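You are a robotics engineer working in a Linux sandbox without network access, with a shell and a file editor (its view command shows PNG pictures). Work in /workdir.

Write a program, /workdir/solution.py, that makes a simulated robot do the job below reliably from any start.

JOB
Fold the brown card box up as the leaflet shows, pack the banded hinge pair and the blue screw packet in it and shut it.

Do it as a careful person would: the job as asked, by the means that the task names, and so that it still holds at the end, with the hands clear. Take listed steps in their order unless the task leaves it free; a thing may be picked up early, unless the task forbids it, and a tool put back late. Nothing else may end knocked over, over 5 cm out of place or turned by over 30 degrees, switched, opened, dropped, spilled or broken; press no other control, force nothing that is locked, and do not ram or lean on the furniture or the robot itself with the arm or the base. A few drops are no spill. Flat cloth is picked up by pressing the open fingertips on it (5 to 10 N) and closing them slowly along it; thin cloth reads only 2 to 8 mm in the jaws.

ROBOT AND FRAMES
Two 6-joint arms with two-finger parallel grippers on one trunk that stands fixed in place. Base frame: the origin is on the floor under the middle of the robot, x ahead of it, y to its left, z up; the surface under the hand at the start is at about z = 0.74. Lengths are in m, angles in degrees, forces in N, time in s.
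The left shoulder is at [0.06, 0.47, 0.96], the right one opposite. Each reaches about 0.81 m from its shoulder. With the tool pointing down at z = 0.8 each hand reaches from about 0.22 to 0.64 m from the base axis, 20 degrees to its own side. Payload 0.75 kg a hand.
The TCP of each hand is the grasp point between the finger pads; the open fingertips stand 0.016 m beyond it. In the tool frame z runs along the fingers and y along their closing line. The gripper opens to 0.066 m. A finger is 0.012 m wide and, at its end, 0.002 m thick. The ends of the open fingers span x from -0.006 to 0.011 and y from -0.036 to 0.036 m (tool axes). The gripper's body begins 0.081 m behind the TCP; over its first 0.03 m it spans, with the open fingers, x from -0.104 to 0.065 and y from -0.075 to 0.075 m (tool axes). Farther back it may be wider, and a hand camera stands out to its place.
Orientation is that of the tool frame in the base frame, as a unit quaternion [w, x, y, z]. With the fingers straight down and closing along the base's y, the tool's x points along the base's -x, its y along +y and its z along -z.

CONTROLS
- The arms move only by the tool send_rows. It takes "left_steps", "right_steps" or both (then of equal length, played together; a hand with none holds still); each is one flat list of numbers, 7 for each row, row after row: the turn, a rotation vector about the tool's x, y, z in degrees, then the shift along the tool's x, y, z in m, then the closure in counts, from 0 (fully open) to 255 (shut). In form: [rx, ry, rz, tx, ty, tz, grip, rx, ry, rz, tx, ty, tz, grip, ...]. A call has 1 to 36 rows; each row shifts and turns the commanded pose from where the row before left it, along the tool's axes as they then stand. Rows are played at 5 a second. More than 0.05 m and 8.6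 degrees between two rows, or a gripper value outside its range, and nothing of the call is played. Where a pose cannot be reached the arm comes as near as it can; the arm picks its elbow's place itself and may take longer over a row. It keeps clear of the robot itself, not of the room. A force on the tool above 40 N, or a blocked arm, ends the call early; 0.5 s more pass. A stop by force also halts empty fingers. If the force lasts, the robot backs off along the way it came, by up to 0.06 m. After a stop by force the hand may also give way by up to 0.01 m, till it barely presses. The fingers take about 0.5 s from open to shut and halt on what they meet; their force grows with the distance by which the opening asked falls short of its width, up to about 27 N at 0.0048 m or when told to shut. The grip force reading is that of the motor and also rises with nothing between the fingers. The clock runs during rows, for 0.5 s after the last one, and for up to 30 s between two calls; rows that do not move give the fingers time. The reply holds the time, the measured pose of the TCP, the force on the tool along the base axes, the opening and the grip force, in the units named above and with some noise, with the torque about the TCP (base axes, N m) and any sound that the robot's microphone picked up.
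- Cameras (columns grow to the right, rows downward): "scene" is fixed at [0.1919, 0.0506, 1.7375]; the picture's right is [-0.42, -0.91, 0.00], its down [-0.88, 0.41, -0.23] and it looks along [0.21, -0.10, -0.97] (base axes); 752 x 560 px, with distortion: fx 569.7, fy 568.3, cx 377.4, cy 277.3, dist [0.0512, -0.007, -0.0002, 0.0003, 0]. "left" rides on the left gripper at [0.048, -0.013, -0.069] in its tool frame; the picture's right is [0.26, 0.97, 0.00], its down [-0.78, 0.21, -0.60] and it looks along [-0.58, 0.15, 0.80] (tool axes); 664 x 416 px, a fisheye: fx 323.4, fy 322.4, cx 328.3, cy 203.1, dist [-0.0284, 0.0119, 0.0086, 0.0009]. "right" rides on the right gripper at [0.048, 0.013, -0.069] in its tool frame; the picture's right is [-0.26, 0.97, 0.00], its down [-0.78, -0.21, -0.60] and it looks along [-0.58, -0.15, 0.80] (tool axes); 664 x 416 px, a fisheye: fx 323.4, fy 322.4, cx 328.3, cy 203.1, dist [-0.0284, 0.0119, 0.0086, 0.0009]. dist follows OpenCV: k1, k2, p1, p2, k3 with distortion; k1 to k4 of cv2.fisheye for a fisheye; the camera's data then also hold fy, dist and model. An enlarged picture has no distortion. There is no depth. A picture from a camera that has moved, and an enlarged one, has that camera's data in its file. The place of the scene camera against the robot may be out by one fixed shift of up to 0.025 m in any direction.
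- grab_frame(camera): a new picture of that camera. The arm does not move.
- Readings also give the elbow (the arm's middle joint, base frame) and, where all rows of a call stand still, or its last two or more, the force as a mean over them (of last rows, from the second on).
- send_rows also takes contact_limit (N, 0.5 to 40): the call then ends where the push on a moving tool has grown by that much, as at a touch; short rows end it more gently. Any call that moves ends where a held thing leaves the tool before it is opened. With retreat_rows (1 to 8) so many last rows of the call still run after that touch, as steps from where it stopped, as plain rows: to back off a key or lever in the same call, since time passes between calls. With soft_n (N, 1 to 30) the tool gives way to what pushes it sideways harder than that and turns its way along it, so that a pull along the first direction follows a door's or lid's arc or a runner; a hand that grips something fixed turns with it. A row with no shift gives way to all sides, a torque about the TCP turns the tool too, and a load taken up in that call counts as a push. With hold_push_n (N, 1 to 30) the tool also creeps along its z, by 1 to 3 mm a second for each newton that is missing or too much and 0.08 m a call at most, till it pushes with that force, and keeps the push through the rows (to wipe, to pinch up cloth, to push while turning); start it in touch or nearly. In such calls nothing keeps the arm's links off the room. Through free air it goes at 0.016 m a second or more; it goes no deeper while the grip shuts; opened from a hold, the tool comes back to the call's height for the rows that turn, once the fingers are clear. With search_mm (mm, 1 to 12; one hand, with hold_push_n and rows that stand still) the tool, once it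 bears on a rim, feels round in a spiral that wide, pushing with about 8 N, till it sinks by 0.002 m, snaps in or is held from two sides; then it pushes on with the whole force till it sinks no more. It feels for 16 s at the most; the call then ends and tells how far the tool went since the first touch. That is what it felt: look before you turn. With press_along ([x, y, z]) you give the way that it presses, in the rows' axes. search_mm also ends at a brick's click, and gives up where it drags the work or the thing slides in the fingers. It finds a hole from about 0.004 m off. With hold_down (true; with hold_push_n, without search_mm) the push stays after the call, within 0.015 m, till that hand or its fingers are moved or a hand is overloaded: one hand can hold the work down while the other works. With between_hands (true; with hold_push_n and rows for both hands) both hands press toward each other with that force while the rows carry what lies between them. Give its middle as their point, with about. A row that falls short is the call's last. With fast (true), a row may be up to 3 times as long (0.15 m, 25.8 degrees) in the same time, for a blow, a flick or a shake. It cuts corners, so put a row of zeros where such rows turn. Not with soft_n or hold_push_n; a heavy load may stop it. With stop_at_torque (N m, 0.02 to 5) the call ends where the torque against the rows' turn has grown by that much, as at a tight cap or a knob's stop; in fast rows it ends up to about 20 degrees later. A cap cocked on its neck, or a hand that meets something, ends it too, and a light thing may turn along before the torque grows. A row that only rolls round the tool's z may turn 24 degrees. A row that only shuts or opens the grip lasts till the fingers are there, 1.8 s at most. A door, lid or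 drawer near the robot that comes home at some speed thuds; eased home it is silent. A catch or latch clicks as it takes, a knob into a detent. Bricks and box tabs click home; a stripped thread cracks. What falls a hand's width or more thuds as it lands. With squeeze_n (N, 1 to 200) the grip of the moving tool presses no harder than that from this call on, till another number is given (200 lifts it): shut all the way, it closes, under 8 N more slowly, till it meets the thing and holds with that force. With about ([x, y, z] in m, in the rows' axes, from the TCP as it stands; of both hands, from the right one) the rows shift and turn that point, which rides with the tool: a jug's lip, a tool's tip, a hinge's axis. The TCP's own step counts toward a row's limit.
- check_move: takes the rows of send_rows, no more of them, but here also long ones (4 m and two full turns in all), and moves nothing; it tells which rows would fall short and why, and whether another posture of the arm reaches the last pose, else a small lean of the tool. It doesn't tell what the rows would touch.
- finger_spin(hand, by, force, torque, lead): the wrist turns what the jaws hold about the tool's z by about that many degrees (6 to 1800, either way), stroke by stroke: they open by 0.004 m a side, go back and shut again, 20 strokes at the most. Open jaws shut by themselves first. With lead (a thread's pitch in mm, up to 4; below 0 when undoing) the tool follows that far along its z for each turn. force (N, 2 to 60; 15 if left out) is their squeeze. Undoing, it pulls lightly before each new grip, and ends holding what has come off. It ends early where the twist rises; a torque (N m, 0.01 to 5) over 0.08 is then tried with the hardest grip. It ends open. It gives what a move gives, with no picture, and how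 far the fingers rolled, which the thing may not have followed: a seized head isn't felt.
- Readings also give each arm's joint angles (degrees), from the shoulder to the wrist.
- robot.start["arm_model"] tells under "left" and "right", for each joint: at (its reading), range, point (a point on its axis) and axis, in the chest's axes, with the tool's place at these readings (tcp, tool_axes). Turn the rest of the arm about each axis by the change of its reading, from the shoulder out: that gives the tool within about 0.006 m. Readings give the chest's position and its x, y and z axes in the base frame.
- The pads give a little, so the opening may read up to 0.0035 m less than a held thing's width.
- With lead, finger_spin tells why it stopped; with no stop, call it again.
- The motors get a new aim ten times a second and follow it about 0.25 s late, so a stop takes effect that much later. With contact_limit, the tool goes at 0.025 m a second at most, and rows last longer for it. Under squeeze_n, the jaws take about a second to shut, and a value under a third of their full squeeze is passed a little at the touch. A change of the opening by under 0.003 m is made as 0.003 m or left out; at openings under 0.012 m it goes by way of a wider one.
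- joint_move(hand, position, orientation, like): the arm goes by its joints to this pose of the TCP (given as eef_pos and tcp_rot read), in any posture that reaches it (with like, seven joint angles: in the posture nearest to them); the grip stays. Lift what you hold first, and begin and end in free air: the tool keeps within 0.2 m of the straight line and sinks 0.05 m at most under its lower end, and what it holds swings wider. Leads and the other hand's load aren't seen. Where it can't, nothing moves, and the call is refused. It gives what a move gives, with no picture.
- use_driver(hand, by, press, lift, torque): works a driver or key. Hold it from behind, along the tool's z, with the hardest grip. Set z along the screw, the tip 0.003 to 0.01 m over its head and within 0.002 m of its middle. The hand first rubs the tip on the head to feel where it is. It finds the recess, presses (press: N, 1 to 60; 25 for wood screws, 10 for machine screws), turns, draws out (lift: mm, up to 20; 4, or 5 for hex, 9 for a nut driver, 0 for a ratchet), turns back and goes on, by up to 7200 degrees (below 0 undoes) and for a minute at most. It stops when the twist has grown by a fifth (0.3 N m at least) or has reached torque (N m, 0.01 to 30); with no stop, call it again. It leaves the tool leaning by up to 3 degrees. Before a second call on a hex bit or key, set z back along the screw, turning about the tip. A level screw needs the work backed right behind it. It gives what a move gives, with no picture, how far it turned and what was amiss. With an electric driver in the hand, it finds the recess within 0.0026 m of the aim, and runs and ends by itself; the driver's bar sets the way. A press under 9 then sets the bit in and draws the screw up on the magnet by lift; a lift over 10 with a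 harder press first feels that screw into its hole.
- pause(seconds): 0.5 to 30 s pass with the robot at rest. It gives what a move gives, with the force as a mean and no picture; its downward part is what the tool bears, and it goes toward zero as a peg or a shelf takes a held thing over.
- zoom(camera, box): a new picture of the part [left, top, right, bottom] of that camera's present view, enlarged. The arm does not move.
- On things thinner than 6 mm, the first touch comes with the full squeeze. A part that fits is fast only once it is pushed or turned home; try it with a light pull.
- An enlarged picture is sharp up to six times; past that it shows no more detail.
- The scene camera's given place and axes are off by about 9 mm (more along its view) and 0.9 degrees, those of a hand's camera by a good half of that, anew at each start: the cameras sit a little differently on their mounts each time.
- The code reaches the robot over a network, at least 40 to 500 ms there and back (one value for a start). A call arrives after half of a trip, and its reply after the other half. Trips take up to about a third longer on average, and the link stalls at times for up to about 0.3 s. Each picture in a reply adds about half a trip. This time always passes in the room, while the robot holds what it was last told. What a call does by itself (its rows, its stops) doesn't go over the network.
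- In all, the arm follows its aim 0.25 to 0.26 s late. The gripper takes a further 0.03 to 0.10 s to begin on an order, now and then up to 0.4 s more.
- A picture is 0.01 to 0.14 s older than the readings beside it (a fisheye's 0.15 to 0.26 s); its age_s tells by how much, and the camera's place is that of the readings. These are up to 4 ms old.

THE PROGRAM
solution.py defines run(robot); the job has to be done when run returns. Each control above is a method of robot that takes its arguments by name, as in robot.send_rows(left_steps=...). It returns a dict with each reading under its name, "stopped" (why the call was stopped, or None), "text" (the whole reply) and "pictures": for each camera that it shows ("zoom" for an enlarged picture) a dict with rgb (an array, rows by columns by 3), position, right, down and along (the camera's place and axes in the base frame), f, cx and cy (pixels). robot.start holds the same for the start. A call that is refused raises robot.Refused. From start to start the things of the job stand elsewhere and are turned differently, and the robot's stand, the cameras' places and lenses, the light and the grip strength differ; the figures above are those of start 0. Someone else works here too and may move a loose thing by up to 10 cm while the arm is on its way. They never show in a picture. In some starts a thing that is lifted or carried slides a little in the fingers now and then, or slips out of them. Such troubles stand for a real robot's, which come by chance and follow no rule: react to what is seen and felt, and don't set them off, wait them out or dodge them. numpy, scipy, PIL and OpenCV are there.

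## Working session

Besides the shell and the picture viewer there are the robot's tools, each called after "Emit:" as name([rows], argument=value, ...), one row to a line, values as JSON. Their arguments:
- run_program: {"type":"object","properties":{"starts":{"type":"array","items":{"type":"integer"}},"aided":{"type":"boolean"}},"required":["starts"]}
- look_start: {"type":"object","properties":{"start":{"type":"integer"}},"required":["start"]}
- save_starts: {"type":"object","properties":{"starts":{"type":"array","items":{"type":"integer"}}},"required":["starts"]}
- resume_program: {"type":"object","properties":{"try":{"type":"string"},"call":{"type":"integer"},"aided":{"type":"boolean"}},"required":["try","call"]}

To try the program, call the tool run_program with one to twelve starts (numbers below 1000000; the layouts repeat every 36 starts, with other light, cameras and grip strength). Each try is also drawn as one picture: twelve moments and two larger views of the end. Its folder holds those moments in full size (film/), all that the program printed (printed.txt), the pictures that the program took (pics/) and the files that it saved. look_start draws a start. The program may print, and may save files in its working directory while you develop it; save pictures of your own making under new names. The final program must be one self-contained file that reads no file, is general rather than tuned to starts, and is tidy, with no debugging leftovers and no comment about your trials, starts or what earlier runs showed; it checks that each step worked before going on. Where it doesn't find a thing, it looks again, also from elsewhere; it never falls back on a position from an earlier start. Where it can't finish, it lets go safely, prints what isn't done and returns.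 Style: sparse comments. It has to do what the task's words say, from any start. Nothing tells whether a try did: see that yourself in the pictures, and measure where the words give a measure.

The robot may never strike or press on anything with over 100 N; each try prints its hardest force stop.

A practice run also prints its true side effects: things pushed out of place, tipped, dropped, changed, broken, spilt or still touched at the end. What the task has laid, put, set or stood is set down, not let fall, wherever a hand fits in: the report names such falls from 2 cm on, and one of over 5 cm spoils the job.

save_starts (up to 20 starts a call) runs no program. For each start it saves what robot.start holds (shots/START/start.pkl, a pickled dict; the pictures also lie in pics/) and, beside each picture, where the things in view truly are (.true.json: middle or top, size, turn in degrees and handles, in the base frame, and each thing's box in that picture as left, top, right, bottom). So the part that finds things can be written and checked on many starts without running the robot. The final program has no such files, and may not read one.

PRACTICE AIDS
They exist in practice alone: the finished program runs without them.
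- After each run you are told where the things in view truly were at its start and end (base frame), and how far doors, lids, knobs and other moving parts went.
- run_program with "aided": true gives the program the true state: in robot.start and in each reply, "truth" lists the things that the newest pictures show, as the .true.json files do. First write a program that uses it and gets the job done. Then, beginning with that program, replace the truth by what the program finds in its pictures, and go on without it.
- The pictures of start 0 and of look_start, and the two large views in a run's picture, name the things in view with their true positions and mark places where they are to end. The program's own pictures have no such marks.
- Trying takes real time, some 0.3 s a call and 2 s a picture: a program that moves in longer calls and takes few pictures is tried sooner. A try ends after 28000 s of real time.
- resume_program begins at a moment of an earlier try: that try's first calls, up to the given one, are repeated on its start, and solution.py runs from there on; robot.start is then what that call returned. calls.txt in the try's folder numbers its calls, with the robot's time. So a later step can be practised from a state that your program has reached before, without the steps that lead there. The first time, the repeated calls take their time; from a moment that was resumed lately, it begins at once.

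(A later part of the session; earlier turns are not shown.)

```bash
cd /workdir; cat src/b_box.py src/c_eye.py
```

```text
# ---------------------------------------------------------------- the blank

CARD = 3.0
MIDDLE = vec(0, 58, 0)
# Box frame: origin under the middle of the floor, +y toward the lid. Each panel: parent, a point on its crease, outward direction, outline.
Panel = namedtuple('Panel', 'parent crease out outline')


def mirrored(outline):
    return [(-x, y) for x, y in outline[::-1]]


def symmetric(*half):
    return list(half) + mirrored(half)


PANELS = {
    'floor': Panel(None, (0, 0), (0, 1), symmetric((86.5, -71.6), (86.5, 71.6))),
    'front wall': Panel('floor', (0, -71.6), (0, -1), symmetric((87.8, -121.7), (87.8, -76.8), (86.5, -71.6))),
    'wall top': Panel('front wall', (0, -121.7), (0, -1), symmetric((83.7, -128.3), (83.9, -121.7))),
    'inner wall': Panel('wall top', (0, -128.3), (0, -1), symmetric((80.7, -175), (83.7, -128.3))),
    'back wall': Panel('floor', (0, 71.6), (0, 1), symmetric((86.6, 71.6), (86.6, 121.6))),
    'lid': Panel('back wall', (0, 121.6), (0, 1), symmetric((82.5, 121.6), (82.5, 254.5))),
    'flap': Panel('lid', (0, 254.5), (0, 1), symmetric((77.3, 254.5), (65.8, 295.7)))}
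for side, sign, flip in (('far', 1, list), ('near', -1, mirrored)):
    PANELS.update({
        f'{side} side': Panel('floor', (86.5 * sign, 10), (sign, 0), flip([(86.5, -68.2), (136.5, -68.2), (136.5, 68.2), (86.5, 68.2)])),
        f'{side} front ear': Panel(f'{side} side', (86.5 * sign, -68.2), (0, -1),
                                   flip([(89.5, -68.2), (89.5, -127.2), (124.6, -127.2), (134.6, -107.2), (134.6, -68.2)])),
        f'{side} back ear': Panel(f'{side} side', (86.5 * sign, 68.2), (0, 1),
                                  flip([(89.5, 68.2), (134.6, 68.2), (134.6, 105.2), (124.6, 125.2), (89.5, 125.2)])),
        f'{side} wing': Panel('lid', (82.3 * sign, 202), (sign, 0), flip([(82.5, 127.6), (90.6, 129), (98.9, 134.8), (107.3, 144.3),
                                                                       (115.9, 157.4), (124.3, 173.5), (124.3, 231.1), (82.5, 247.3)])),
        f'{side} tab': Panel('inner wall', (0, -175), (0, -1), flip([(30, -175), (31.9, -178), (63.1, -178), (65, -175)]))})


def both_faces(outline, step=None):
    ring = np.array(outline, float)
    if step:
        ring = np.vstack([np.linspace(a, b, int(norm(b - a) / step) + 1, endpoint=False) for a, b in zip(ring, np.roll(ring, -1, 0))])
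    return np.vstack([np.c_[ring, np.full(len(ring), z)] for z in (0, CARD)])


CORNERS = {name: both_faces(panel.outline) for name, panel in PANELS.items()}
EDGES = {name: both_faces(panel.outline, 5) for name, panel in PANELS.items()}


class Box(namedtuple('Box', 'x y yaw angles')):
    """Where the box stands, and how far each crease is folded."""

    @property
    def origin(self):
        return vec(self.x, self.y, TABLE)

    def point(self, p):
        return self.origin + np.asarray(p, float) @ rz(self.yaw).T

    def local(self, p):
        return (np.asarray(p, float) - self.origin) @ rz(self.yaw)

    def way(self, tip, R, gap=None, force=(0, 0, 0)):
        return Way(self.point(tip), rz(self.yaw) @ R, gap, rz(self.yaw) @ np.asarray(force, float))

    def toward(self, goal, t):
        """That part of the way to the goal, turning about the middle of the blank."""
        yaw = self.yaw + t * wrap(goal.yaw - self.yaw)
        x, y, _ = (1 - t) * self.point(MIDDLE) + t * goal.point(MIDDLE) - rz(yaw) @ MIDDLE
        return self._replace(x=x, y=y, yaw=wrap(yaw))

    def angle(self, name):
        return self.angles.get(name, 0.0)

    def folded(self, angles):
        return self._replace(angles={**self.angles, **angles})

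    def place(self, points):
        """Points given per panel on the flat blank, as they now stand in the base frame."""
        frames = {None: (self.origin, rz(self.yaw))}
        for name, (parent, crease, out, _) in PANELS.items():
            t, R = frames[parent]
            if self.angle(name):
                pivot, Q = vec(*crease, CARD / 2), turn(vec(out[1], -out[0], 0) * self.angle(name))
                t, R = t + R @ (pivot - Q @ pivot), R @ Q
            frames[name] = t, R
        return {name: frames[name][0] + p @ frames[name][1].T for name, p in points.items()}
# ---------------------------------------------------------------- seeing

def picture_pose(picture):
    u, _, v = np.linalg.svd(np.array([picture['right'], picture['down'], picture['along']]).T)
    return 1000 * np.array(picture['position']), u @ v


def disc(radius):
    return cv2.getStructuringElement(cv2.MORPH_ELLIPSE, (2 * radius + 1, 2 * radius + 1))


def closed(mask, radius=2):
    return cv2.morphologyEx(mask.astype(np.uint8), cv2.MORPH_CLOSE, disc(radius))


def sample(image, uv, order=1):
    return ndimage.map_coordinates(image, [uv[:, 1], uv[:, 0]], order=order, mode='nearest')


class View:
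    """A picture without distortion: what in it is card, and where its camera stood."""

    def __init__(self, picture, camera=None, q=None):
        self.camera, self.q = camera, q
        self.given = self.pose = picture_pose(picture)
        self.f = picture['f']
        fisheye = picture.get('model') == 'fisheye'
        self.size = (920, 620) if fisheye else picture['rgb'].shape[1::-1]
        self.centre = vec(*self.size) / 2 if fisheye else vec(picture['cx'], picture['cy'])
        lens = np.array([[self.f, 0, picture['cx']], [0, picture.get('fy', self.f), picture['cy']], [0, 0, 1]])
        plain = np.array([[self.f, 0, self.centre[0]], [0, self.f, self.centre[1]], [0, 0, 1]])
        maps = (cv2.fisheye if fisheye else cv2).initUndistortRectifyMap(
            lens, np.array(picture.get('dist', np.zeros(5)), float), np.eye(3), plain, self.size, cv2.CV_32FC1)
        self.rgb = cv2.GaussianBlur(cv2.remap(picture['rgb'], *maps, cv2.INTER_LINEAR).astype(np.float32), (0, 0), 0.8)
        red, green, blue = self.rgb.transpose(2, 0, 1)
        unclipped = np.maximum(red, green * (green / (blue + 1)) ** 0.75)
        red = red + (unclipped - red) * np.clip((red - 235) / 12, 0, 1)
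        self.light = red + green + blue
        self.bright = np.percentile(self.light, 90)
        warm = (red - blue) / (self.light + 20)
        grey = warm[(self.light > 0.4 * self.bright) & (warm < 0.09)]
        self.warm = warm - (np.median(grey) if len(grey) > 3000 else 0.01)
        self.card = closed(cv2.morphologyEx((self.warm > 0.072).astype(np.uint8), cv2.MORPH_OPEN, disc(1)))
        self.frame = cv2.remap(np.ones(picture['rgb'].shape[:2], np.uint8), *maps, cv2.INTER_NEAREST)
        self.hide(self.blank())

    def hide(self, mask):
        """Takes out what is too dark or covered by the robot, and measures the distance to the card's outline."""
        dark = self.light < self.bright * np.where(np.abs(self.warm - 0.075) < 0.035, 0.3, 0.17)
        self.known = self.frame & (mask == 0) & (1 - cv2.morphologyEx(dark.astype(np.uint8), cv2.MORPH_OPEN, disc(2)))
        card, bare = self.known & self.card, self.known & (1 - self.card)
        self.distance = cv2.distanceTransform(1 - card, cv2.DIST_L2, 5) - cv2.distanceTransform(1 - bare, cv2.DIST_L2, 5)
        self.distance -= 0.5 * np.sign(self.distance)
        self.clear = cv2.erode(self.known, disc(4), borderValue=0)

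    def project(self, points, pose=None):
        p, R = pose or self.pose
        c = (points - p) @ R
        return self.centre + self.f * c[:, :2] / np.maximum(c[:, 2:], 15)

    def blank(self):
        return np.zeros(self.size[::-1], np.uint8)

    def draw(self, box):
        mask = self.blank()
        for corners in box.place(CORNERS).values():
            cv2.fillConvexPoly(mask, cv2.convexHull(np.round(16 * self.project(corners)).astype(np.int32)), 1, shift=4)
        return mask

    def outline(self, box):
        """The points of the box's edges that lie on its outline here, per panel."""
        inner = cv2.erode(closed(self.draw(box)), disc(1))
        chosen = {}
        for name, points in box.place(EDGES).items():
            uv = self.project(points)
            keep = (sample(inner, uv, 0) == 0) & (sample(self.clear, uv, 0) > 0)
            if keep.any():
                chosen[name] = EDGES[name][keep]
        return chosen

    def misses(self, box, outline, pose=None):
        if not outline:
            return np.zeros(0)
        return sample(self.distance, self.project(np.vstack(list(box.place(outline).values())), pose))

    def mismatch(self, box):
        return cv2.countNonZero((self.draw(box) ^ self.card) & self.known)

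    def from_above(self, image, low, high, step, height=CARD):
        """The picture as a map of the plane at that height; rows run along x."""
        x, y = np.mgrid[low[0]:high[0]:step, low[1]:high[1]:step]
        uv = self.project(np.c_[x.ravel(), y.ravel(), np.full(x.size, TABLE + height)]).astype(np.float32).reshape(*x.shape, 2)
        return cv2.remap(image, uv[..., 0], uv[..., 1], cv2.INTER_LINEAR)

    def plan(self, box, low, step, size):
        shape, eye = np.zeros((size, size), np.float32), self.pose[0]
        for corners in box.place(CORNERS).values():
            flat = eye + (corners - eye) * (eye[2] - TABLE - CARD) / np.maximum(eye[2] - corners[:, 2:], 20)
            cv2.fillConvexPoly(shape, cv2.convexHull(np.round(16 * (flat[:, 1::-1] - low[::-1]) / step).astype(np.int32)), 1, shift=4)
        return shape


def solve(residuals, x, spread, scale, rounds=4, start=None):
    """Robust Gauss-Newton with a prior of that spread about the start; residuals are in pixels."""
    x, spread = np.array(x, float), np.asarray(spread, float)
    start = x.copy() if start is None else start
    for _ in range(rounds):
        r = residuals(x)
        J = np.array([(residuals(x + d) - residuals(x - d)) / 0.3 for d in 0.15 * np.eye(len(x))]).T
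        weight = 0.1 / (1 + (r / scale) ** 2) ** 2 / max(scale / 2, 1) ** 2
        x -= np.linalg.solve(J.T @ (weight[:, None] * J) + np.diag(spread ** -2), J.T @ (weight * r) + (x - start) / spread ** 2)
    return x


def search(views, box, reach, turns, step=4):
    """The best place for the box within that reach and among those turns."""
    low, high = box.origin[:2] - 340, box.origin[:2] + 340
    maps = [view.from_above(view.known * (2 * view.card.astype(np.float32) - 1), low - reach, high + reach, step) for view in views]
    best = -np.inf, box
    for yaw in box.yaw + np.asarray(turns):
        shapes = [view.plan(box._replace(yaw=yaw), low, step, 680 // step) for view in views]
        score = sum(cv2.matchTemplate(seen, 2 * shape - cv2.dilate(shape, disc(3)), cv2.TM_CCORR) for seen, shape in zip(maps, shapes))
        i, j = np.unravel_index(score.argmax(), score.shape)
        if score[i, j] > best[0]:
            best = score[i, j], box._replace(x=box.x + i * step - reach, y=box.y + j * step - reach, yaw=wrap(yaw))
    return best[1]


def refine(views, box, names=(), scales=(10, 4, 2)):
    """Fits the box's place and the named creases to the outlines."""
    def at(x):
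        return Box(*x[:3], box.angles).folded(dict(zip(names, x[3:])))

    x = start = vec(*box[:3], *map(box.angle, names))
    for scale in scales:
        outlines = [view.outline(at(x)) for view in views]
        x = solve(lambda x: np.concatenate([view.misses(at(x), outline) for view, outline in zip(views, outlines)]),
                  x, [15, 15, 6] + [8] * len(names), scale, 3, start)
    return at(x)


def agreement(views, box, names=PANELS):
    """The share of the outline of the named panels that lies on the card's edge, and how much of it is in view."""
    misses = np.concatenate([view.misses(box, {n: p for n, p in view.outline(box).items() if n in names}) for view in views])
    return (np.mean(np.abs(misses) < 2) if len(misses) else 0.0), len(misses)


def track(views, box, names, reach):
    box = search(views, box, reach, range(-reach // 5, reach // 5 + 1, 3))
    for scales in ((10, 4), (4, 2)):
        for name in names:
            box = min((box.folded({name: a}) for a in range(0, 130, 4)), key=lambda b: sum(view.mismatch(b) for view in views))
        box = refine(views, box, names, scales)
    return box
```

```bash
cd /workdir; cat src/d_look.py src/e_fold.py
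```

```text
# ---------------------------------------------------------------- looking and calibrating

PARKED = {'left': Way(vec(300, 450, 980), tool(-50, 15), OPEN), 'right': Way(vec(300, -330, 990), tool(50, 15), OPEN)}
FINGER = vec(*[(x, y, z) for z, xs, ys in ((16, (-4, 9), (33, 36)), (-45, (-22, 27), (33, 57)), (-81, (-17, 22), (33, 58)))
               for x in xs for y in ys])
LANDMARKS = vec((80, -175, CARD), (-80, -175, CARD), (135, 0, CARD), (-135, 0, CARD), (120, 230, CARD), (-120, 230, CARD))
RIM = np.vstack([CORNERS[name][CORNERS[name][:, 2] > 0][1::2] for name in PANELS if 'ear' in name or 'wing' in name or 'tab' in name])
# Per hand: joint offsets, the camera's shift and turn, the outline's bias. For the scene camera the last three only.
HAND_SPREAD = vec(1.5, 1, 1, 2.5, 2, 3, 5, 5, 6, 0.5, 0.5, 0.5, 0.5)
SCENE_SPREAD = vec(20, 20, 20, 1, 1, 1, 0.5)


def other(hand):
    return HANDS[1 - HANDS.index(hand)]


class Looker(Rig):
    """Knows where the box is, and how the arms' readings differ from the truth."""

    box = None
    scene_error = np.zeros(6)

    def park(self, *hands):
        self.swing(**{h: PARKED[h] for h in hands})

    def in_free_air(self, hand, q):
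        balls, others = self.arms[hand].balls(q), self.arms[other(hand)].balls(self.arms[other(hand)].q)
        x, _, z, r = balls.T
        apart = np.linalg.norm(balls[:, None, :3] - others[:, :3], axis=2) - r[:, None] - others[:, 3]
        return bool(np.all(z - r - TABLE > np.clip(1.7 * (x + r - 540), 140, 300)) and apart.min() > 40)

    def pose(self, view, errors=None):
        if view.camera in HANDS:
            return self.arms[view.camera].camera(view.q[view.camera], errors)
        errors = self.scene_error if errors is None else errors
        return view.given[0] + errors[:3], view.given[1] @ turn(errors[3:6])

    def placed(self, view):
        """Gives the view its camera's place as now known, and hides the robot in it."""
        view.pose, mask = self.pose(view), view.blank()
        for hand, arm in self.arms.items():
            if hand == view.camera:
                for side in (1, -1):
                    cv2.fillConvexPoly(mask, cv2.convexHull(np.int32(view.project(FINGER * (1, side, 1), arm.seat()))), 1)
                continue
            balls = arm.balls(view.q[hand])
            depth = (balls[:, :3] - view.pose[0]) @ view.pose[1][:, 2]
            for (u, v), r, d in zip(view.project(balls[:, :3]), balls[:, 3], depth):
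                if d > r:
                    cv2.circle(mask, (int(u), int(v)), int(view.f * r / d), 1, -1)
        view.hide(cv2.dilate(mask, disc(8)))
        return view

    def view(self, camera, around=None):
        """A new picture; the scene's is enlarged around the given points."""
        if around is None:
            picture = self.robot.grab_frame(camera=camera)['pictures'][camera]
        else:
            whole = self.robot.start['pictures'][camera]
            eye, axes = picture_pose(whole)
            c = (around - eye - self.scene_error[:3]) @ axes
            uv, size = vec(whole['cx'], whole['cy']) + whole['f'] * c[:, :2] / c[:, 2:], vec(*whole['rgb'].shape[1::-1])
            span = size * np.clip(((np.ptp(uv, axis=0) + 90) / size).max(), 0.2, 0.98)
            corner = np.clip((uv.min(0) + uv.max(0) - span) / 2, 0, size - span - 1)
            picture = self.robot.zoom(camera=camera, box=[int(x) for x in (*corner, *corner + span)])['pictures']['zoom']
        return self.placed(View(picture, camera, {h: arm.joints(self.reading) for h, arm in self.arms.items()}))

    def stand(self, **ways):
        """Swings there and comes to rest."""
        self.play({h: self.arms[h].swing(way) + [way] * 2 for h, way in ways.items()})
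        for hand in ways:
            self.settle(hand)

    def telling_ways(self, hand, count):
        """Ways to see the flat blank, each chosen to tell the most about the arm's errors that the others leave open."""
        arm, rim = self.arms[hand], self.box.point(RIM)
        sample_view = self.placed(View(self.robot.start['pictures'][hand], hand, {h: a.q for h, a in self.arms.items()}))
        window = cv2.erode(sample_view.frame, disc(30), borderValue=0)
        for side in (1, -1):
            hull = cv2.convexHull(np.int32(sample_view.project(FINGER * (1, side, 1), arm.mount)))
            cv2.polylines(cv2.fillConvexPoly(window, hull, 0), [hull], True, 0, 50)
        choices = []
        for yaw, azimuth, tilt, distance in product(range(-150, 151, 30), range(0, 360, 45), (0, 22, 44), (290, 370, 480)):
            R = rz(azimuth) @ ry(-tilt) @ rz(-azimuth) @ tool(yaw, 0) @ ry(25)
            way = arm.gaze(rim.mean(0), R, distance)
            q = arm.joints_for(way.tip, way.R)
            if (tilt or not azimuth) and arm.within(q, 10) and way.tip[0] > 250 and self.in_free_air(hand, q):
                seen = rim[sample(window, sample_view.project(rim, arm.camera(q)), 0) > 0]
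                if len(seen) > 0.5 * len(rim):
                    J = np.array([(sample_view.project(seen, arm.camera(q, d)) - sample_view.project(seen, arm.camera(q, -d))).ravel() / 0.2
                                  for d in 0.1 * np.eye(12)]).T
                    choices.append((way, q, J.T @ J / 3))
        known, last = np.diag(HAND_SPREAD[:12] ** -2), arm.q
        for _ in range(count):
            choices.sort(key=lambda c: np.abs(c[1] - last).max() / 250 - np.linalg.slogdet(known + c[2])[1])
            for i, (way, q, gain) in enumerate(choices):
                if all(self.in_free_air(hand, p) for p in np.linspace(last, q, 8)):
                    known, last = known + gain, q
                    del choices[i]
                    yield way
                    break

    def calibrate(self):
        """The flat blank is the target: its outline in many views gives each joint's offset and each camera's place."""
        views = [self.view('scene', self.box.point(RIM))]
        for hand in HANDS:
            for way in self.telling_ways(hand, 9):
                self.stand(**{hand: way})
                views.append(self.view(hand))
            self.park(hand)
        return self.fit_cameras(views)

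    def fit_cameras(self, views):
        part = {'left': slice(3, 16), 'right': slice(16, 29), 'scene': slice(29, 36)}

        def project(x, view, points):
            return view.project(Box(*x[:3], {}).point(points), self.pose(view, x[part[view.camera]]))

        def marks(x):
            return np.concatenate([(project(x, view, LANDMARKS) - seen).ravel() for view, seen in zip(views, apparent)])

        def edges(x):
            return np.concatenate([sample(view.distance, project(x, view, points)) + x[part[view.camera]][-1]
                                   for view, points in zip(views, outlines)])

        def adopt(x):
            self.box, self.scene_error = Box(*x[:3], {}), x[part['scene']][:6]
            for hand, arm in self.arms.items():
                arm.offset, arm.mount_error = x[part[hand]][:6], x[part[hand]][6:12]

        apparent = [view.project(search([view], self.box, 96, range(-15, 16, 3)).point(LANDMARKS)) for view in views]
        x = start = np.r_[self.box[:3], np.zeros(33)]
        spread = np.r_[30, 30, 5, HAND_SPREAD, HAND_SPREAD, SCENE_SPREAD]
        for scale in (60, 20, 8):
            x = solve(marks, x, spread * 4, scale, 2, start)
        for scale in (10, 5, 2.5, 1.5):
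            adopt(x)
            outlines = [np.vstack([np.zeros((0, 3)), *self.placed(view).outline(self.box).values()]) for view in views]
            x = solve(edges, x, spread, scale, 3, start)
        adopt(x)
        self.fits = [agreement([self.placed(view)], self.box)[0] for view in views]
        good = np.sort(self.fits)[2] > 0.6
        self.x = x
        if not good:
            adopt(start)
        for hand in HANDS:
            self.settle(hand)
        return good

    def find_blank(self):
        view = self.view('scene')
        self.box = refine([view], search([view], Box(420, 150, 0, {}), 240, range(0, 360, 6), 8))
        return agreement([view], self.box)[0]

    def post(self, hand):
        """Where a free hand watches from: each looks along the box from its own end."""
        side = self.arms[hand].side
        target = vec(np.clip(self.box.x, 330, 440), self.box.y + (0 if side > 0 else 115), TABLE)
        return self.arms[hand].gaze(target, tool(92 * side, 18), 420)

    def survey(self, close):
        self.stand(**{h: self.post(h) for h in HANDS})
        corners = np.vstack(list(self.box.place(CORNERS).values()))
        return [self.view('scene', corners if close else None)] + [self.view(h) for h in HANDS]

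    def look(self, *names):
        """Finds the box again, and the angles of the named creases; if it is not where it was left, the search widens."""
        for reach in (60, 180, 240, 60):
            self.views = self.survey(reach == 60)
            box = track(self.views, self.box, names, reach)
            if agreement(self.views, box)[0] < 0.45:
                names = (*names, *(n for n in ('far side', 'near side', 'front wall', 'back wall') if n not in names))
                continue
            moved, self.box = norm(box.origin - self.box.origin), box
            if moved < 70:
                return
        raise Failed('the box is not found again')
# ---------------------------------------------------------------- folding

# Panels that one hand lifts off the table: their width, and how far behind the crease the inner finger stands to press them over.
WIDTH = {'side': 50, 'wing': 42, 'flap': 41.2, 'wall': 46.7}
FRONT = ('front wall', 'wall top', 'inner wall')
LOCKED = dict(zip(FRONT, (90, 80, 100)))
# As the inner wall is rolled over: the angles of the wall's top and of the inner wall, and how far out on that the finger lies.
ROLL = (6, 24, 34), (14, 42, 33), (26, 56, 30), (36, 78, 27), (40, 98, 28), (46, 112, 29), (56, 118, 30)
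# Where two hands press on the blank to turn it: near corners, so that each load bears right under its finger.
PAIRS = ((60, 130), (-56, -118)), ((-60, 130), (56, -118)), ((120, 56), (-120, -56)), ((-120, 56), (120, -56))


class Folder(Looker):
    """The single moves of folding. Ways are given in the box's frame."""

    def at(self, *way, **more):
        return self.box.way(*way, **more)

    def come(self, hand, way, over, short=7):
        idle = self.arms[other(hand)].way.tip[2] > TABLE + 200
        self.swing(**{hand: shifted(way, over)}, **{other(hand): PARKED[other(hand)]} if idle else {})
        self.move(hand, shifted(way, over * short / norm(over)), speed=13)
        self.settle(hand)

    def leave(self, hand, by=Z * 90):
        way = relaxed(self.arms[hand].way)
        self.move(hand, way, shifted(way, by), speed=15, rows=2)

    def back_out(self):
        """Lets go, and draws each hand that is at work back along its fingers."""
        for hand, arm in self.arms.items():
            way = relaxed(arm.way)._replace(gap=min(self.gap(hand) + 12, OPEN))
            if way.tip[2] < TABLE + 200:
                for goal in (way, shifted(way, -45 * way.R[:, 2]), shifted(way, -45 * way.R[:, 2] + 50 * Z)):
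                    try:
                        self.move(hand, goal, speed=10, rows=4)
                    except Upset:
                        pass

    def hold(self, hand, spot, R, gap=OPEN, force=20):
        way = self.at((*spot, CARD + 6 * abs(R[2, 0])), R, gap)
        self.come(hand, way, Z * 90)
        self.move(hand, way, way._replace(force=-force * Z), speed=3, rows=3)

    def tow(self, goal, *hands):
        """Slides the box under the hands that press or grip it."""
        box, twist = self.box, wrap(goal.yaw - self.box.yaw)
        n = 2 + int(norm(goal.point(MIDDLE) - box.point(MIDDLE)) / 8 + abs(twist) / 4)
        ways = {h: self.arms[h].way for h in hands}
        self.play({h: [way._replace(tip=box.toward(goal, t).point(box.local(way.tip)), R=rz(t * twist * (len(hands) == 1)) @ way.R)
                       for t in np.arange(1, n + 1) / n] for h, way in ways.items()})
        self.box = goal
        self.play({h: self.arms[h].line([shifted(self.arms[h].way, -np.clip(self.miss(h), -20, 20) * (1.2, 1.2, 0))], rows=4) for h in hands})

    def slide(self, x, y):
        self.hold('left', (0, 10), tool(-90 - self.box.yaw, 0), force=10)
        self.tow(self.box._replace(x=x, y=y), 'left')
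        self.leave('left')

    def swivel(self, goal):
        """Each hand presses on one end of the blank, and together they turn it."""
        box, across = self.box, rz(-self.box.toward(goal, 0.5).yaw)[:2, 1]
        spots = max((p for pair in PAIRS for p in (pair, pair[::-1])), key=lambda p: np.subtract(*p) @ across / norm(np.subtract(*p)))
        R = self.arms['right'].leaning([b.point((*spots[1], CARD)) for b in (box, goal)], 6)
        if R is None:
            return self.slide(min(box.x, goal.x), min(box.y, goal.y))
        self.hold('left', spots[0], tool(-90 - box.yaw, 15), 0, 10)
        self.hold('right', spots[1], rz(-box.yaw) @ R, 0, 10)
        self.tow(goal, *HANDS)
        self.leave('right')
        self.leave('left')

    def square_tray(self):
        way = self.at((-20, -68, 28), tool(0, 0), 36)
        self.come('right', way, Z * 70, 0)
        self.move('right', way._replace(gap=0), rows=6, squeeze_n=20)
        self.tow(self.box._replace(yaw=0), 'right')
        self.release()

    def release(self):
        way = relaxed(self.arms['right'].way)
        self.move('right', *[way._replace(gap=gap) for gap in (13, 18, 24, 34)], rows=2)
        self.leave('right', Z * 70)

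    def straddle(self, name):
        """Ways of a hand astride a crease: the inner fingertip stands on the card behind it, and the hand leans about that tip."""
        crease, out = vec(*PANELS[name].crease, 0), vec(*PANELS[name].out, 0)
        upright = tool(-90 if out[0] else 0, 0)

        def way(lean, gap, back, z=CARD, push=18):
            Q = turn(np.cross(out, Z) * lean)
            return self.at(crease - out * back + Z * z + Q @ out * gap / 2, Q @ upright, gap, -push * Z)
        return way, WIDTH[name.split()[-1]]

    def lift_edge(self, name):
        """With both fingertips down, one on the table, the jaws close on the flat panel's edge and roll it up."""
        (astride, width), back = self.straddle(name), 4
        wide, out = width + back + 6, rz(self.box.yaw) @ vec(*PANELS[name].out, 0)

        def level(lean, gap=wide, push=24, pull=0):
            way = astride(lean, gap, back, max(CARD, -gap * sin(lean)) + 0.8, push)
            return way._replace(force=way.force - pull * out)

        lean = -4
        self.come('left', level(lean, push=0), Z * 75)
        self.move('left', level(lean, push=0), level(lean), speed=3, rows=3)
        for step in range(12):
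            on_outer = np.cross(Z, out) @ self.reading['left_moment'] > 0.1
            if on_outer and step:
                break
            lean += -2 if on_outer else 0.6
            self.move('left', level(lean))
        self.move('left', level(lean, wide - 6, pull=4)._replace(gap=wide - 15), rows=5, squeeze_n=9)
        gap = self.gap('left')
        self.move('left', level(8, gap + 1, pull=5)._replace(gap=gap - 9), level(42, gap - 1, pull=5)._replace(gap=width - 10), spin=4)
        self.let_go(astride, 42, back)

    def let_go(self, astride, lean, back):
        gap = self.gap('left')
        self.move('left', astride(lean, gap, back, push=9), rows=2)
        self.move('left', astride(lean - 5, OPEN, back, push=9), rows=int((OPEN - gap) / 4) + 1)
        self.move('left', astride(lean - 5, OPEN, back, push=0), astride(lean - 8, OPEN, back - 2, 9, 0),
                  astride(0, OPEN, back - 2, 11, 0), rows=2)
        self.leave('left')

    def close_in(self, name, back):
        """Sets the outer pad against the raised panel's edge and the inner finger down behind the crease."""
        (astride, width), angle = self.straddle(name), self.box.angle(name)
        span = width * cos(angle)
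        gap = min(span + 1.5 * sin(angle) + back, OPEN)
        first = astride(0, OPEN, OPEN - span - 9, 9, 0)
        self.come('left', first, Z * 80)
        self.move('left', first, astride(0, gap, back + 4, 7, 0), speed=4, rows=2)
        self.move('left', astride(0, gap, back + 4, push=0), astride(0, gap, back + 4), rows=2)
        return lambda lean, gap, behind, *rest, **more: astride(lean, gap, behind + 4, *rest, **more)

    def stroke(self, name):
        """Takes a slightly raised panel by its edge and rolls it farther."""
        width, angle = self.straddle(name)[1], self.box.angle(name)
        back = min(OPEN - width * cos(angle) - 3, 26)
        astride, ways = self.close_in(name, back), []
        for lean in np.linspace(0, 42, 7):
            rise = np.clip((width * sin(angle) - 1.5 * cos(angle) - 1.5 + back * sin(lean) + 1.5 * cos(lean)) / width, 0, 1)
            gap = width * np.sqrt(1 - rise ** 2) + 1.5 * rise + back * cos(lean) - 1.5 * sin(lean)
            if rise >= 0.93 and ways:
                break
            ways.append(astride(lean, gap - 1, back)._replace(gap=gap - 5))
        if rise > 0.85:
            lean = np.clip(lean, 32, 40)
            ways += [astride(lean, back * cos(lean) + gap, back) for gap in (14, 8, 2)]
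        self.move('left', ways[0], *ways, spin=4, speed=3, rows=2, squeeze_n=9)
        self.let_go(astride, lean, back)

    def press_over(self, name, back, top, seconds):
        """Folds a half raised panel far past upright and holds it there, so that it springs back to upright."""
        radius, angle = 0.56 * self.straddle(name)[1], min(self.box.angle(name), 100)
        astride = self.close_in(name, back)

        def arc(a, push=18):
            u, z = radius * cos(a) + 1.5 * sin(a) + back, radius * sin(a) - 1.5 * cos(a) - 1.5
            return astride(atan(z, u), min(np.hypot(u, z), OPEN), back, push=push)

        self.move('left', *map(arc, np.linspace(angle + 8, top, 10)), spin=4, rows=2, squeeze_n=20)
        self.wait(seconds)
        self.move('left', *[arc(a, 11) for a in np.linspace(top, 65, 12)], astride(10, OPEN, back, push=0),
                  astride(10, OPEN, back - 4, 8, 0), astride(0, OPEN, back - 14, 12, 0), astride(0, OPEN, back - 14, 100, 0), speed=14)

    def fold_ear(self, name):
        """The nearly shut fingers fork the ear and swing it in."""
        (x, y), end = PANELS[name].crease, PANELS[name].out[1]

        def fork(angle, gap):
            out = vec(-np.sign(x) * sin(angle), end * cos(angle), 0)
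            azimuth = atan(out[1], out[0])
            return self.at(vec(x, y, 30) + 42 * out, tool(azimuth, 20) if x < 0 else tool(azimuth + 180, 0), gap)

        start = np.clip(self.box.angle(name), 0, 90)
        self.come('left', fork(start - 5, 36), Z * 60, 0)
        self.move('left', fork(start - 3, 5), rows=4)
        self.move('left', *[fork(a, 5) for a in np.linspace(start + 10, 158, 12)], spin=7)
        self.wait(12)
        self.move('left', *[fork(a, 5) for a in np.linspace(146, 96, 5)], spin=7)
        self.move('left', fork(92, 20), rows=3)
        self.leave('left', Z * 60)
        self.box = self.box.folded({name: 90})

    def scoop_front(self):
        """One finger slides under the lifted inner wall and raises the whole front."""
        Q = rx(50)

        def under(radius, angle):
            return self.at(vec(0, -71.6 - radius * cos(angle), 1.5 + radius * sin(angle)) + Q @ Y * OPEN / 2, Q @ tool(0, 0), OPEN)

        self.come('right', under(116, 6), vec(0, -2, 56), 0)
        self.move('right', under(108, 1.8), under(78, 2.5), speed=4)
        self.move('right', under(74, 11), under(71, 22), under(69, 35), speed=5)
        self.move('right', under(68, 50), under(67, 65), under(67, 80), under(67, 94), speed=8)
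        self.wait(8)
        self.move('right', under(74, 80), under(78, 55), under(85, 40), under(120, 35), under(140, 50), speed=12)

    def rolling(self, wall, top, inner, out, push=0):
        """The upper fingertip lies on the inner wall, and the lower one stays just clear of the front wall."""
        t = wall + top + inner
        y = -71.6 - 50.1 * cos(wall) - 6.6 * cos(wall + top) - out * cos(t) - 2.5 * sin(t)
        z = 1.5 + 50.1 * sin(wall) + 6.6 * sin(wall + top) + out * sin(t) - 2.5 * cos(t)
        lean = np.clip((268 - t) * 0.62, 3, 46)
        gap = max((y + 73.1 + np.interp(t, (190, 224, 250), (7, 3, -1))) / cos(lean), 30 * (t < 180))
        return self.at(vec(-44, y, z) - rx(lean) @ Y * gap / 2, rx(lean) @ tool(0, 18), gap, (0, 0, push * min(cos(t), 0)))

    def roll_front(self):
        """Stands the front wall up, rolls the inner wall over it and pinches the two together."""
        wall, top, inner = map(self.box.angle, FRONT)
        self.come('right', self.rolling(wall - 10, top, inner, 30), vec(0, -15, 50), 0)
        self.move('right', *[self.rolling(a, top + 1, inner + 2, 32) for a in np.linspace(wall, 85, 6)], speed=7)
        self.box = self.box.folded(dict(zip(FRONT, (55, 35, 70))))
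        for stage in ROLL:
            self.move('right', self.rolling(87 + 2 * (stage[0] > 30), *stage, 6), speed=3, spin=3, squeeze_n=200)
        self.move('right', self.arms['right'].way._replace(gap=0), rows=6, squeeze_n=9)
        if self.gap('right') < 4:
            raise Upset('the front wall is not in the pinch')

    def lock_front(self):
        """The flat side of the left fingers presses on the ridge until the tabs snap into their slots; easing the pinch helps them."""
        pinch = relaxed(self.arms['right'].way)
        self.leave('left', 40 * Z)
        self.box = self.box._replace(y=self.box.y + self.box.local(self.tip('right')[0])[1] + 69)
        way = self.at((46, -84, 60), tool(-90, 70), 0)
        self.move('left', shifted(way, vec(0, 55, 14)), shifted(way, 9 * Z), speed=12)
        self.settle('left')
        self.move('left', way, speed=3)
        for force in (32, 36, 38, 40):
            self.move('left', shifted(way, -4 * Z)._replace(force=-force * Z), rows=9)
            self.move('right', *[pinch._replace(gap=gap) for gap in (15, 15, 0, 0)], rows=4)
            if 'click' in self.heard:
                self.box = self.box.folded(LOCKED)
                break
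        self.move('left', way, shifted(way, 10 * Z), shifted(way, vec(0, 55, 25)), speed=12, rows=2)
        self.leave('left', vec(0, 40, 60))
        self.release()

    def lift_lid(self):
        """Takes the lid by its flap and bends the back wall up."""
        flap = self.box.angle('flap')

        def grip(wall, lid, bend, gap, out=16):
            slope = wall + lid
            tip = vec(35, 71.6 + 50 * cos(wall) + 132.9 * cos(slope) + out * cos(slope + bend),
                      1.5 + 50 * sin(wall) + 132.9 * sin(slope) + out * sin(slope + bend))
            return self.at(tip, rx(slope + bend - 90) @ tool(0, 0), gap)

        first = self.box.angle('back wall'), self.box.angle('lid'), flap
        self.come('left', grip(*first, 36), grip(*first, 36, 95).tip - grip(*first, 36).tip, 0)
        self.move('left', grip(*first, 0), rows=6, squeeze_n=12)
        self.move('left', *[grip(wall, min(wall / 4, 6), flap - wall / 3.5, 0) for wall in np.linspace(first[0], 77, 9)], speed=12, spin=4)
        self.wait(5)
        self.move('left', *[grip(wall, wall / 14, flap - wall / 5, 0) for wall in (65, 55, 42)], speed=12, spin=4)
        self.move('left', grip(40, 2, flap - 8, 24), rows=4)
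        self.move('left', grip(38, 2, flap - 8, 24, 70), speed=12)
        self.box = self.box.folded({'back wall': 36, 'lid': 3, 'flap': flap - 8})

    def behind_lid(self, wall, lid, push=0, forward=0):
        """The upper finger lies on the lid's outside and the lower one behind the back wall."""
        slope = wall + lid
        r = np.interp(slope, (40, 90, 150), (64, 50, 54))
        y, z = 71.6 + 50 * cos(wall) + r * cos(slope) + 2.5 * sin(slope), 1.5 + 50 * sin(wall) + r * sin(slope) - 2.5 * cos(slope)
        lean = np.interp(slope, (40, 90, 125, 155, 180), (72, 52, 48, 36, 24))
        gap = np.clip((73.5 - y) / cos(lean), 6, OPEN)
        return self.at(vec(0, y, z) + rx(-lean) @ Y * gap / 2, rx(-lean) @ tool(0, 0), gap, (0, -push * sin(slope) - forward, push * cos(slope)))

    def lid_over(self):
        """The left hand brings the lid over, while the right one keeps the box from sliding."""
        wall, lid = self.box.angle('back wall'), self.box.angle('lid')
        self.come('right', self.at((0, -84, 40), tool(90, 44), 50), vec(0, -6, 90), 0)
        self.box = self.box._replace(y=max(self.box.y + 5, 92), yaw=0)
        self.move('right', self.at((0, -77, 38), tool(90, 44), 50), speed=3)
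        way = self.behind_lid(wall - 3, lid - 8)
        self.swing(left=shifted(way, vec(0, 125, 75)))
        self.move('left', shifted(way, vec(0, 100, 35)), way, speed=12)
        self.move('left', *[self.behind_lid(wall + (90 - wall) * t, lid + 8 * t, 2) for t in np.linspace(0, 1, 6)], speed=7, spin=3)
        self.move('left', *[self.behind_lid(91, a, 5, 2) for a in (20, 30, 38, 45, 50, 56) if a > min(lid + 8, 50)], speed=4, spin=3, squeeze_n=12)
        self.move('right', shifted(self.arms['right'].way, vec(0, -40, 25)), speed=8)
        self.move('left', self.behind_lid(91, 63, 5, 2), speed=3)

    def tuck(self):
        """The right fingertips bend the flap in behind the front wall, and the left hand shuts the lid on it."""
        def on_flap(slope, bend, push=0, down=27):
            a = bend - slope
            tip = vec(0, 71.6 - 132.9 * cos(slope) - down * cos(a) - 4.5 * sin(a), 51.6 + 132.9 * sin(slope) - down * sin(a) + 4.5 * cos(a))
            return self.at(tip, tool(90, 50), 50, (0, push, 0))

        flap = self.box.angle('flap')
        way = on_flap(30, flap - 15)
        self.move('right', shifted(way, vec(0, -35, 5)), way, speed=8)
        self.settle('right')
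        self.move('right', on_flap(30, flap, 1), on_flap(30, flap + 15, 3), on_flap(26, 85, 5), on_flap(25, 97, 6), on_flap(24, 107, 6), speed=3)
        self.play({'right': self.arms['right'].line([on_flap(19, 106, 6, 26), on_flap(15, 104, 6, 25)], rows=5),
                   'left': self.arms['left'].line([self.behind_lid(91, 74, 5, 4)], rows=10)})
        self.move('left', self.behind_lid(91, 78, 7, 2), speed=3)
        self.move('right', shifted(relaxed(self.arms['right'].way), vec(0, -25, 6)), speed=6)
        self.move('left', self.behind_lid(91, 90, 9), speed=3, spin=2)
        self.wait(20)
        self.leave('left', vec(0, 25, 50))
        self.leave('right', vec(0, -15, 50))
        self.box = self.box.folded({'back wall': 90, 'lid': 90, 'flap': 90})
```

```bash
cd /workdir; cat src/f_items.py; cat src/g_job.py
```

```text
# ---------------------------------------------------------------- the things to pack

# The mark is the part that has a colour of its own: the hinge pair's band, and all of the packet.
Kind = namedtuple('Kind', 'name length width height mark')
HINGE, PACKET = Kind('hinge pair', 123, 43, 18, 62), Kind('screw packet', 72, 42, 22, 72)
MAP_LOW, MAP_HIGH, CELL = vec(170, -470), vec(760, 330), 1.5
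TABLE_MIDDLE = vec(*product((290, 580), (-330, 330)))
# The part of the table that the box and the hands need for folding.
WORK_LOW, WORK_HIGH = vec(235, -60), vec(522, 500)
GRIP_HEIGHT, CARRY_HEIGHT, TALLEST = 3, 72, 135


class Item(namedtuple('Item', 'kind x y yaw')):
    @property
    def origin(self):
        return vec(self.x, self.y, TABLE)

    def footprint(self, ends=0, sides=0):
        a, b = self.kind.length / 2 + ends, self.kind.width / 2 + sides
        return self.origin + vec(*product(np.linspace(-a, a, 17), np.linspace(-b, b, 9), [0])) @ rz(self.yaw).T


def cells(points):
    return (np.asarray(points)[:, 1::-1] - MAP_LOW[::-1]) / CELL


def covered(points, like):
    return cv2.fillConvexPoly(np.zeros(like.shape, np.uint8), cv2.convexHull(np.int32(cells(points))), 1)


def vote(views, height, test):
    """Maps of how far the views agree that the test holds in the plane at that height: from -1 to 1, and 0 where none sees."""
    total, count = 0, 0
    for view in views:
        blue, warm, known = (view.from_above(image, MAP_LOW, MAP_HIGH, CELL, height) for image in (view.rgb[..., 2], view.warm, view.known))
        grey = blue[(known > 0) & (np.abs(warm) < 0.04) & (covered(TABLE_MIDDLE, known) > 0)]
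        if len(grey) > 500:
            level = np.median(grey)
            around = cv2.medianBlur(np.uint8(np.where(known, blue, level)), 85)
            total, count = total + known * (2 * np.float32(test(blue / level, blue / (around + 1.0), warm)) - 1), count + known
    return np.float32(total / np.maximum(count, 1))


def looks_blue(light, contrast, warm):
    return [closed(warm < -0.13, 4)] * 2


def looks_banded(light, contrast, warm):
    """Paler than what lies around it, and cream or printed on."""
    pale = (contrast > 1.24) & (warm > -0.07) & (warm < 0.125)
    body = closed(pale, 4)
    return body, body & ((warm > 0.035) | cv2.dilate(body & ~pale, disc(4)))


def looks_bare(light, contrast, warm):
    return (np.abs(warm) < 0.05) & (light > 0.5) & (light < 1.6)


def recognise(views, kind):
    """The best match of the thing's top, or None."""
    maps, best, half = vote(views, kind.height, looks_banded if kind is HINGE else looks_blue), (0.55, None), 54
    if np.ndim(maps) < 3:
        return None
    x, y = CELL * np.mgrid[-half:half + 1, -half:half + 1]
    for yaw in range(0, 180, 2):
        along, across = np.abs(x * cos(yaw) + y * sin(yaw)), np.abs(y * cos(yaw) - x * sin(yaw))
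        mark, body, halo = ((along < length / 2 + rim) & (across < kind.width / 2 + rim)
                            for length, rim in ((kind.mark, 0), (kind.length, 0), (kind.length, 9)))
        score = sum(cv2.matchTemplate(seen, np.float32(mark / mark.sum() - rest / rest.sum()) / 4, cv2.TM_CCORR)
                    for seen, rest in zip(maps, (halo & ~body, halo & ~mark)))
        if score.max() > best[0]:
            place = MAP_LOW + CELL * (half + vec(*np.unravel_index(score.argmax(), score.shape)))
            best = score.max(), Item(kind, *place, yaw)
    return best[1]


class Packer(Folder):
    """Finds the things to pack, and moves them with the right hand."""

    def scan(self):
        """Views of the table beside the box."""
        self.park('left')
        views = []
        for x, y, azimuth in ((470, -30, 75), (400, -130, 10), (500, -200, 25)):
            self.stand(right=self.arms['right'].gaze(vec(x, y, TABLE), tool(azimuth, 0), 400))
            views += [self.view('right'), self.view('scene')]
        return views

    def map_table(self):
        """Finds both things, the bare table, and how far each point is from whatever else stands on it."""
        for _ in range(2):
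            views = self.scan()
            self.items = {kind: recognise(views, kind) for kind in (HINGE, PACKET)}
            if all(self.items.values()):
                break
        else:
            raise Failed('the things to pack are not found')
        votes = vote(views, 0, looks_bare)
        self.bare = closed((votes > -0.3) & (votes != 0), 3)
        self.bare |= cv2.dilate(self.under_box(self.box), disc(6))
        for item in self.items.values():
            self.bare |= covered(item.footprint(12, 12), self.bare)
        standing = cv2.erode(closed((self.bare == 0) & (votes < 0), 10), disc(14))
        self.room = CELL * cv2.distanceTransform(1 - standing, cv2.DIST_L2, 5)

    def under_box(self, box):
        return np.bitwise_or.reduce([covered(corners, self.bare) for corners in box.place(CORNERS).values()])

    def find(self, kind):
        """Looks closely where the thing was last, and all over the table if it is not there."""
        arm, item = self.arms['right'], self.items[kind]
        for _ in range(3):
            azimuth = 10 if self.in_box(item) else atan(*(item.origin - arm.shoulder)[1::-1])
            ways = (arm.gaze(item.origin, tool(azimuth, tilt), 290) for tilt in range(0, 41, 5))
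            self.stand(right=next((way for way in ways if arm.reaches(*way[:2])), PARKED['right']))
            seen = recognise([self.view('right')], kind)
            if seen and norm(seen.origin - item.origin) < 25:
                self.items[kind] = seen
                return seen
            item = seen or recognise(self.scan(), kind) or item
        raise Failed(f'the {kind.name} is not found')

    def in_box(self, item):
        return bool(np.all(np.abs(self.box.local(item.footprint())[:, :2]) < (93, 77)))

    def clearance(self, way):
        arm = self.arms['right']
        balls = arm.balls(arm.solve(way))
        balls = balls[balls[:, 2] - balls[:, 3] < TABLE + TALLEST]
        return min(np.min(sample(self.room, cells(balls)) - balls[:, 3]), 40)

    def grasp(self, item):
        """The upright grip across the thing that keeps best clear, or None where it is out of reach."""
        arm, ways = self.arms['right'], [Way(item.origin + GRIP_HEIGHT * Z, tool(item.yaw + a, 0), OPEN) for a in (0, 180)]
        ways = [way for way in ways if all(arm.reaches(way.tip + up * Z, way.R) for up in (0, CARRY_HEIGHT + 15))]
        return max(ways, key=lambda way: self.clearance(way) + 5 * way.R[:, 0] @ (-0.7, -0.7, 0), default=None)

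    def free_spot(self, item, keep_out):
        """The nearest place where the thing is out of the way and can be gripped, and to which it can be brought."""
        rest = self.items[PACKET if item.kind is HINGE else HINGE]
        free = self.bare & (1 - covered(rest.footprint(6, 6), self.bare))
        path = free & (1 - self.under_box(self.box))
        carried = self.grasp(item) is not None
        goals = [Item(item.kind, *p) for p in product(range(300, 580, 8), range(-330, -30, 8), (0, 45, 90, 135) if carried else [item.yaw])]
        goals.sort(key=lambda goal: norm(goal.origin - item.origin) + abs(wrap(goal.yaw - item.yaw, 180)) / 3)
        for least, goal in product((5, -15), goals):
            if sample(keep_out, cells(goal.footprint(8, 8)), 0).any() or not sample(path, cells(goal.footprint(6, 17)), 0).all():
                continue
            way, line = self.grasp(goal), np.linspace(item.footprint(), goal.footprint(), 12).reshape(-1, 3)
            if way and self.arms['right'].reaches(way.tip + (8, 8, 80), way.R) and self.clearance(way) > least \
                    and np.mean(sample(self.bare if carried else path, cells(line), 0)) > 0.98:
                return goal
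        raise Failed(f'there is no free place for the {item.kind.name}')

    def drag(self, item, goal):
        """Draws a thing that is too far away to grip by pressing on its top."""
        tips = [place.origin + item.kind.height * Z for place in (item, goal)]
        R = self.arms['right'].leaning(tips, 0, 57)
        if R is None:
            raise Failed(f'the {item.kind.name} is out of reach')
        first, last = (Way(tip + 6 * abs(R[2, 0]) * Z, R, 16, -8 * Z) for tip in tips)
        self.come('right', relaxed(first), Z * 90)
        self.move('right', relaxed(first), first, speed=3, rows=3)
        self.move('right', last, speed=7)
        self.move('right', shifted(last, -np.clip(self.miss('right'), -20, 20) * (1, 1, 0)), rows=4)
        self.items[item.kind] = goal
        self.leave('right')

    def carry(self, item, goal, down):
        """Grips the thing, and sets it down at that way."""
        grip, up = self.grasp(item), CARRY_HEIGHT * Z
        self.come('right', grip, up + 15 * Z, 30)
        self.move('right', grip, speed=6)
        if self.miss('right')[2] > 7:
            raise Upset('a finger has landed on something')
        self.move('right', grip._replace(gap=0), rows=7, squeeze_n=200)
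        width = self.gap('right')
        if not 14 < width < 50:
            raise Upset(f'the {item.kind.name} is not in the grip')
        down = down._replace(gap=0)
        try:
            for way, speed in ((shifted(grip._replace(gap=0), up), 10), (shifted(down, up), 18), (shifted(down, up), 5), (shifted(down, 9 * Z), 8)):
                self.move('right', way, speed=speed, carrying=True)
                self.settle('right')
                if self.gap('right') < 8:
                    raise Upset(f'the {item.kind.name} has slipped out')
            self.move('right', down._replace(force=-4 * Z), speed=2, rows=5)
            if self.miss('right')[2] > 11:
                raise Upset(f'the {item.kind.name} does not reach the bottom')
        except Upset:
            self.put_back(grip)
            raise
        self.items[item.kind] = goal
        self.move('right', down._replace(gap=width + 11), rows=5)
        self.leave('right', -100 * down.R[:, 2])

    def put_back(self, grip):
        """Sets what the hand still holds down where it was taken."""
        way = relaxed(self.arms['right'].way)._replace(gap=0)
        if self.gap('right') > 8:
            self.move('right', way._replace(tip=vec(*way.tip[:2], TABLE + CARRY_HEIGHT + 10)),
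                      shifted(grip._replace(gap=0), CARRY_HEIGHT * Z), grip._replace(gap=0, force=-4 * Z), speed=8)

    def shift(self, item, keep_out):
        goal = self.free_spot(item, keep_out)
        if self.grasp(item):
            self.carry(item, goal, self.grasp(goal))
        else:
            self.drag(item, goal)

    def put_in(self, item, y):
        """Lays the thing along the box; the hand leans as little as its reach allows."""
        ways = (self.at((0, y, CARD + GRIP_HEIGHT + item.kind.width / 2 * sin(lean)), rx(lean) @ tool(0, 0)) for lean in range(0, 21, 2))
        way = next((way for way in ways if self.arms['right'].reaches(way.tip + CARRY_HEIGHT * Z, way.R)), None)
        if way is None:
            raise Upset('the box is out of reach')
        self.carry(item, Item(item.kind, *way.tip[:2], self.box.yaw), way)
# ---------------------------------------------------------------- the job

def turning_place(yaw):
    return Box(*(vec(340, 170, 0) - rz(yaw) @ MIDDLE)[:2], yaw, {})


class Job(Packer):
    """The steps in their order, each checked by a look and tried again where it has not worked."""

    outer_x = 405

    def attempt(self, *moves):
        try:
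            for move in moves:
                move()
        except Upset:
            self.back_out()

    def place(self, x, y):
        for _ in range(10):
            box = self.box
            if abs(box.yaw) > 45:
                self.attempt(lambda: self.swivel(turning_place(box.yaw - np.clip(box.yaw, -50, 50))))
            elif abs(box.yaw) > 5 and box.angle('front wall') < 15:
                self.attempt(lambda: self.swivel(Box(x, y, 0, box.angles)))
            elif norm((box.x - x, box.y - y)) > 12:
                self.attempt(lambda: self.slide(x, y))
            elif abs(box.yaw) > 8 and box.angle('front wall') > 80:
                self.attempt(self.square_tray)
            else:
                return
            self.look()
        raise Failed('the box does not slide to its place')

    def raise_panel(self, name, x, y, least, *pressing):
        for step in range(10):
            angle = self.box.angle(name)
            if angle >= least:
                return
            if angle < 7:
                self.place(x + 14 * (step % 3), y)
                self.attempt(lambda: self.lift_edge(name))
            elif angle < 55 or not pressing:
                self.attempt(lambda: self.stroke(name))
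            else:
                self.attempt(lambda: self.press_over(name, *pressing))
            self.look(name)
        raise Failed(f'the {name} does not stay up')

    def get_ready(self):
        for _ in range(3):
            self.park(*HANDS)
            self.find_blank()
            if self.calibrate():
                return
        raise Failed('the flat box is not found')

    def needed_room(self):
        """What the blank sweeps on its way to the work, and the work itself."""
        room = covered(vec(*product(*zip(WORK_LOW, WORK_HIGH))), self.bare)
        for t in np.linspace(0, 1, 13):
            box = self.box.toward(Box(410, 178, 0, {}), t) if abs(self.box.yaw) < 45 else turning_place(self.box.yaw * t)
            room |= cv2.dilate(self.under_box(box), disc(3 + round(8 * t)))
        return room

    def clear_way(self):
        """Sets aside the things to pack where they lie in the way of the folding."""
        self.map_table()
        room = self.needed_room()
        for _ in range(7):
            kinds = [kind for kind, item in self.items.items() if sample(room, cells(item.footprint()), 0).any()]
            if not kinds:
                return
            self.attempt(lambda: self.shift(self.find(kinds[-1]), room))
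            self.find(kinds[-1])
        raise Failed('the table is not cleared for folding')

    def raise_sides(self):
        self.raise_panel('far side', 400, 178, 80, 40, 152, 30)
        self.raise_panel('near side', self.outer_x, 178, 80, 40, 152, 30)

    def fold_ears(self):
        self.place(398, 180)
        for side, x in (('far', -62), ('near', 62)):
            ears = [f'{side} {end} ear' for end in ('front', 'back')]
            for _ in range(3):
                todo = [ear for ear in ears if self.box.angle(ear) < 60]
                if not todo:
                    break
                self.attempt(lambda: self.hold('right', (x, -110), tool(90, 45), 20), *[lambda ear=ear: self.fold_ear(ear) for ear in todo],
                             lambda: self.leave('right'))
                self.look()
            else:
                raise Failed(f'the {side} ears do not stay in')

    def hold_floor(self):
        self.hold('left', (0, 15), tool(-90, 46), 0)

    def fold_front(self):
        for _ in range(4):
            self.raise_panel('inner wall', 398, 178, 11)
            self.place(398, 200)
            self.attempt(self.hold_floor, self.scoop_front, lambda: self.leave('left'))
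            self.look('front wall', 'inner wall')
            if self.box.angle('front wall') > 22:
                break
        else:
            raise Failed('the front wall does not come up')
        self.heard = ''
        for _ in range(4):
            self.place(350, 148)
            self.attempt(self.hold_floor, self.roll_front, self.lock_front)
            self.look('front wall')
            if self.box.angle('front wall') > 80:
                self.box = self.box.folded(LOCKED)
                return
        raise Failed('the front wall does not lock')

    def crease_lid(self):
        self.raise_panel('flap', 395, 50, 52)
        self.raise_panel('near wing', self.outer_x, 55, 90, 46, 165, 15)
        self.raise_panel('far wing', 385, 55, 90, 46, 165, 15)

    def raise_lid(self):
        self.place(335, 48)
        for _ in range(3):
            self.attempt(lambda: self.hold('right', (-42, 36), tool(35, 19), 0), self.lift_lid, lambda: self.leave('right', Z * 70))
            self.look('back wall')
            if self.box.angle('back wall') > 26:
                return
        raise Failed('the back wall does not stay up')

    def pack(self):
        for kind in (HINGE, PACKET):
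            for _ in range(8):
                self.look()
                item, hinge = self.find(kind), self.items[HINGE]
                if self.in_box(item):
                    break
                if self.grasp(item):
                    front = kind is HINGE or self.box.local(hinge.origin)[1] > 10
                    self.attempt(lambda: self.put_in(item, -21 if front else 35))
                else:
                    self.attempt(lambda: self.shift(item, cv2.dilate(self.under_box(self.box), disc(28))))
            else:
                raise Failed(f'the {kind.name} is not in the box')

    def shut(self):
        for _ in range(3):
            self.attempt(self.lid_over, self.tuck)
            self.look('back wall', 'lid')
            if self.box.angle('lid') + self.box.angle('back wall') > 172:
                return
        raise Failed('the lid does not stay shut')
```

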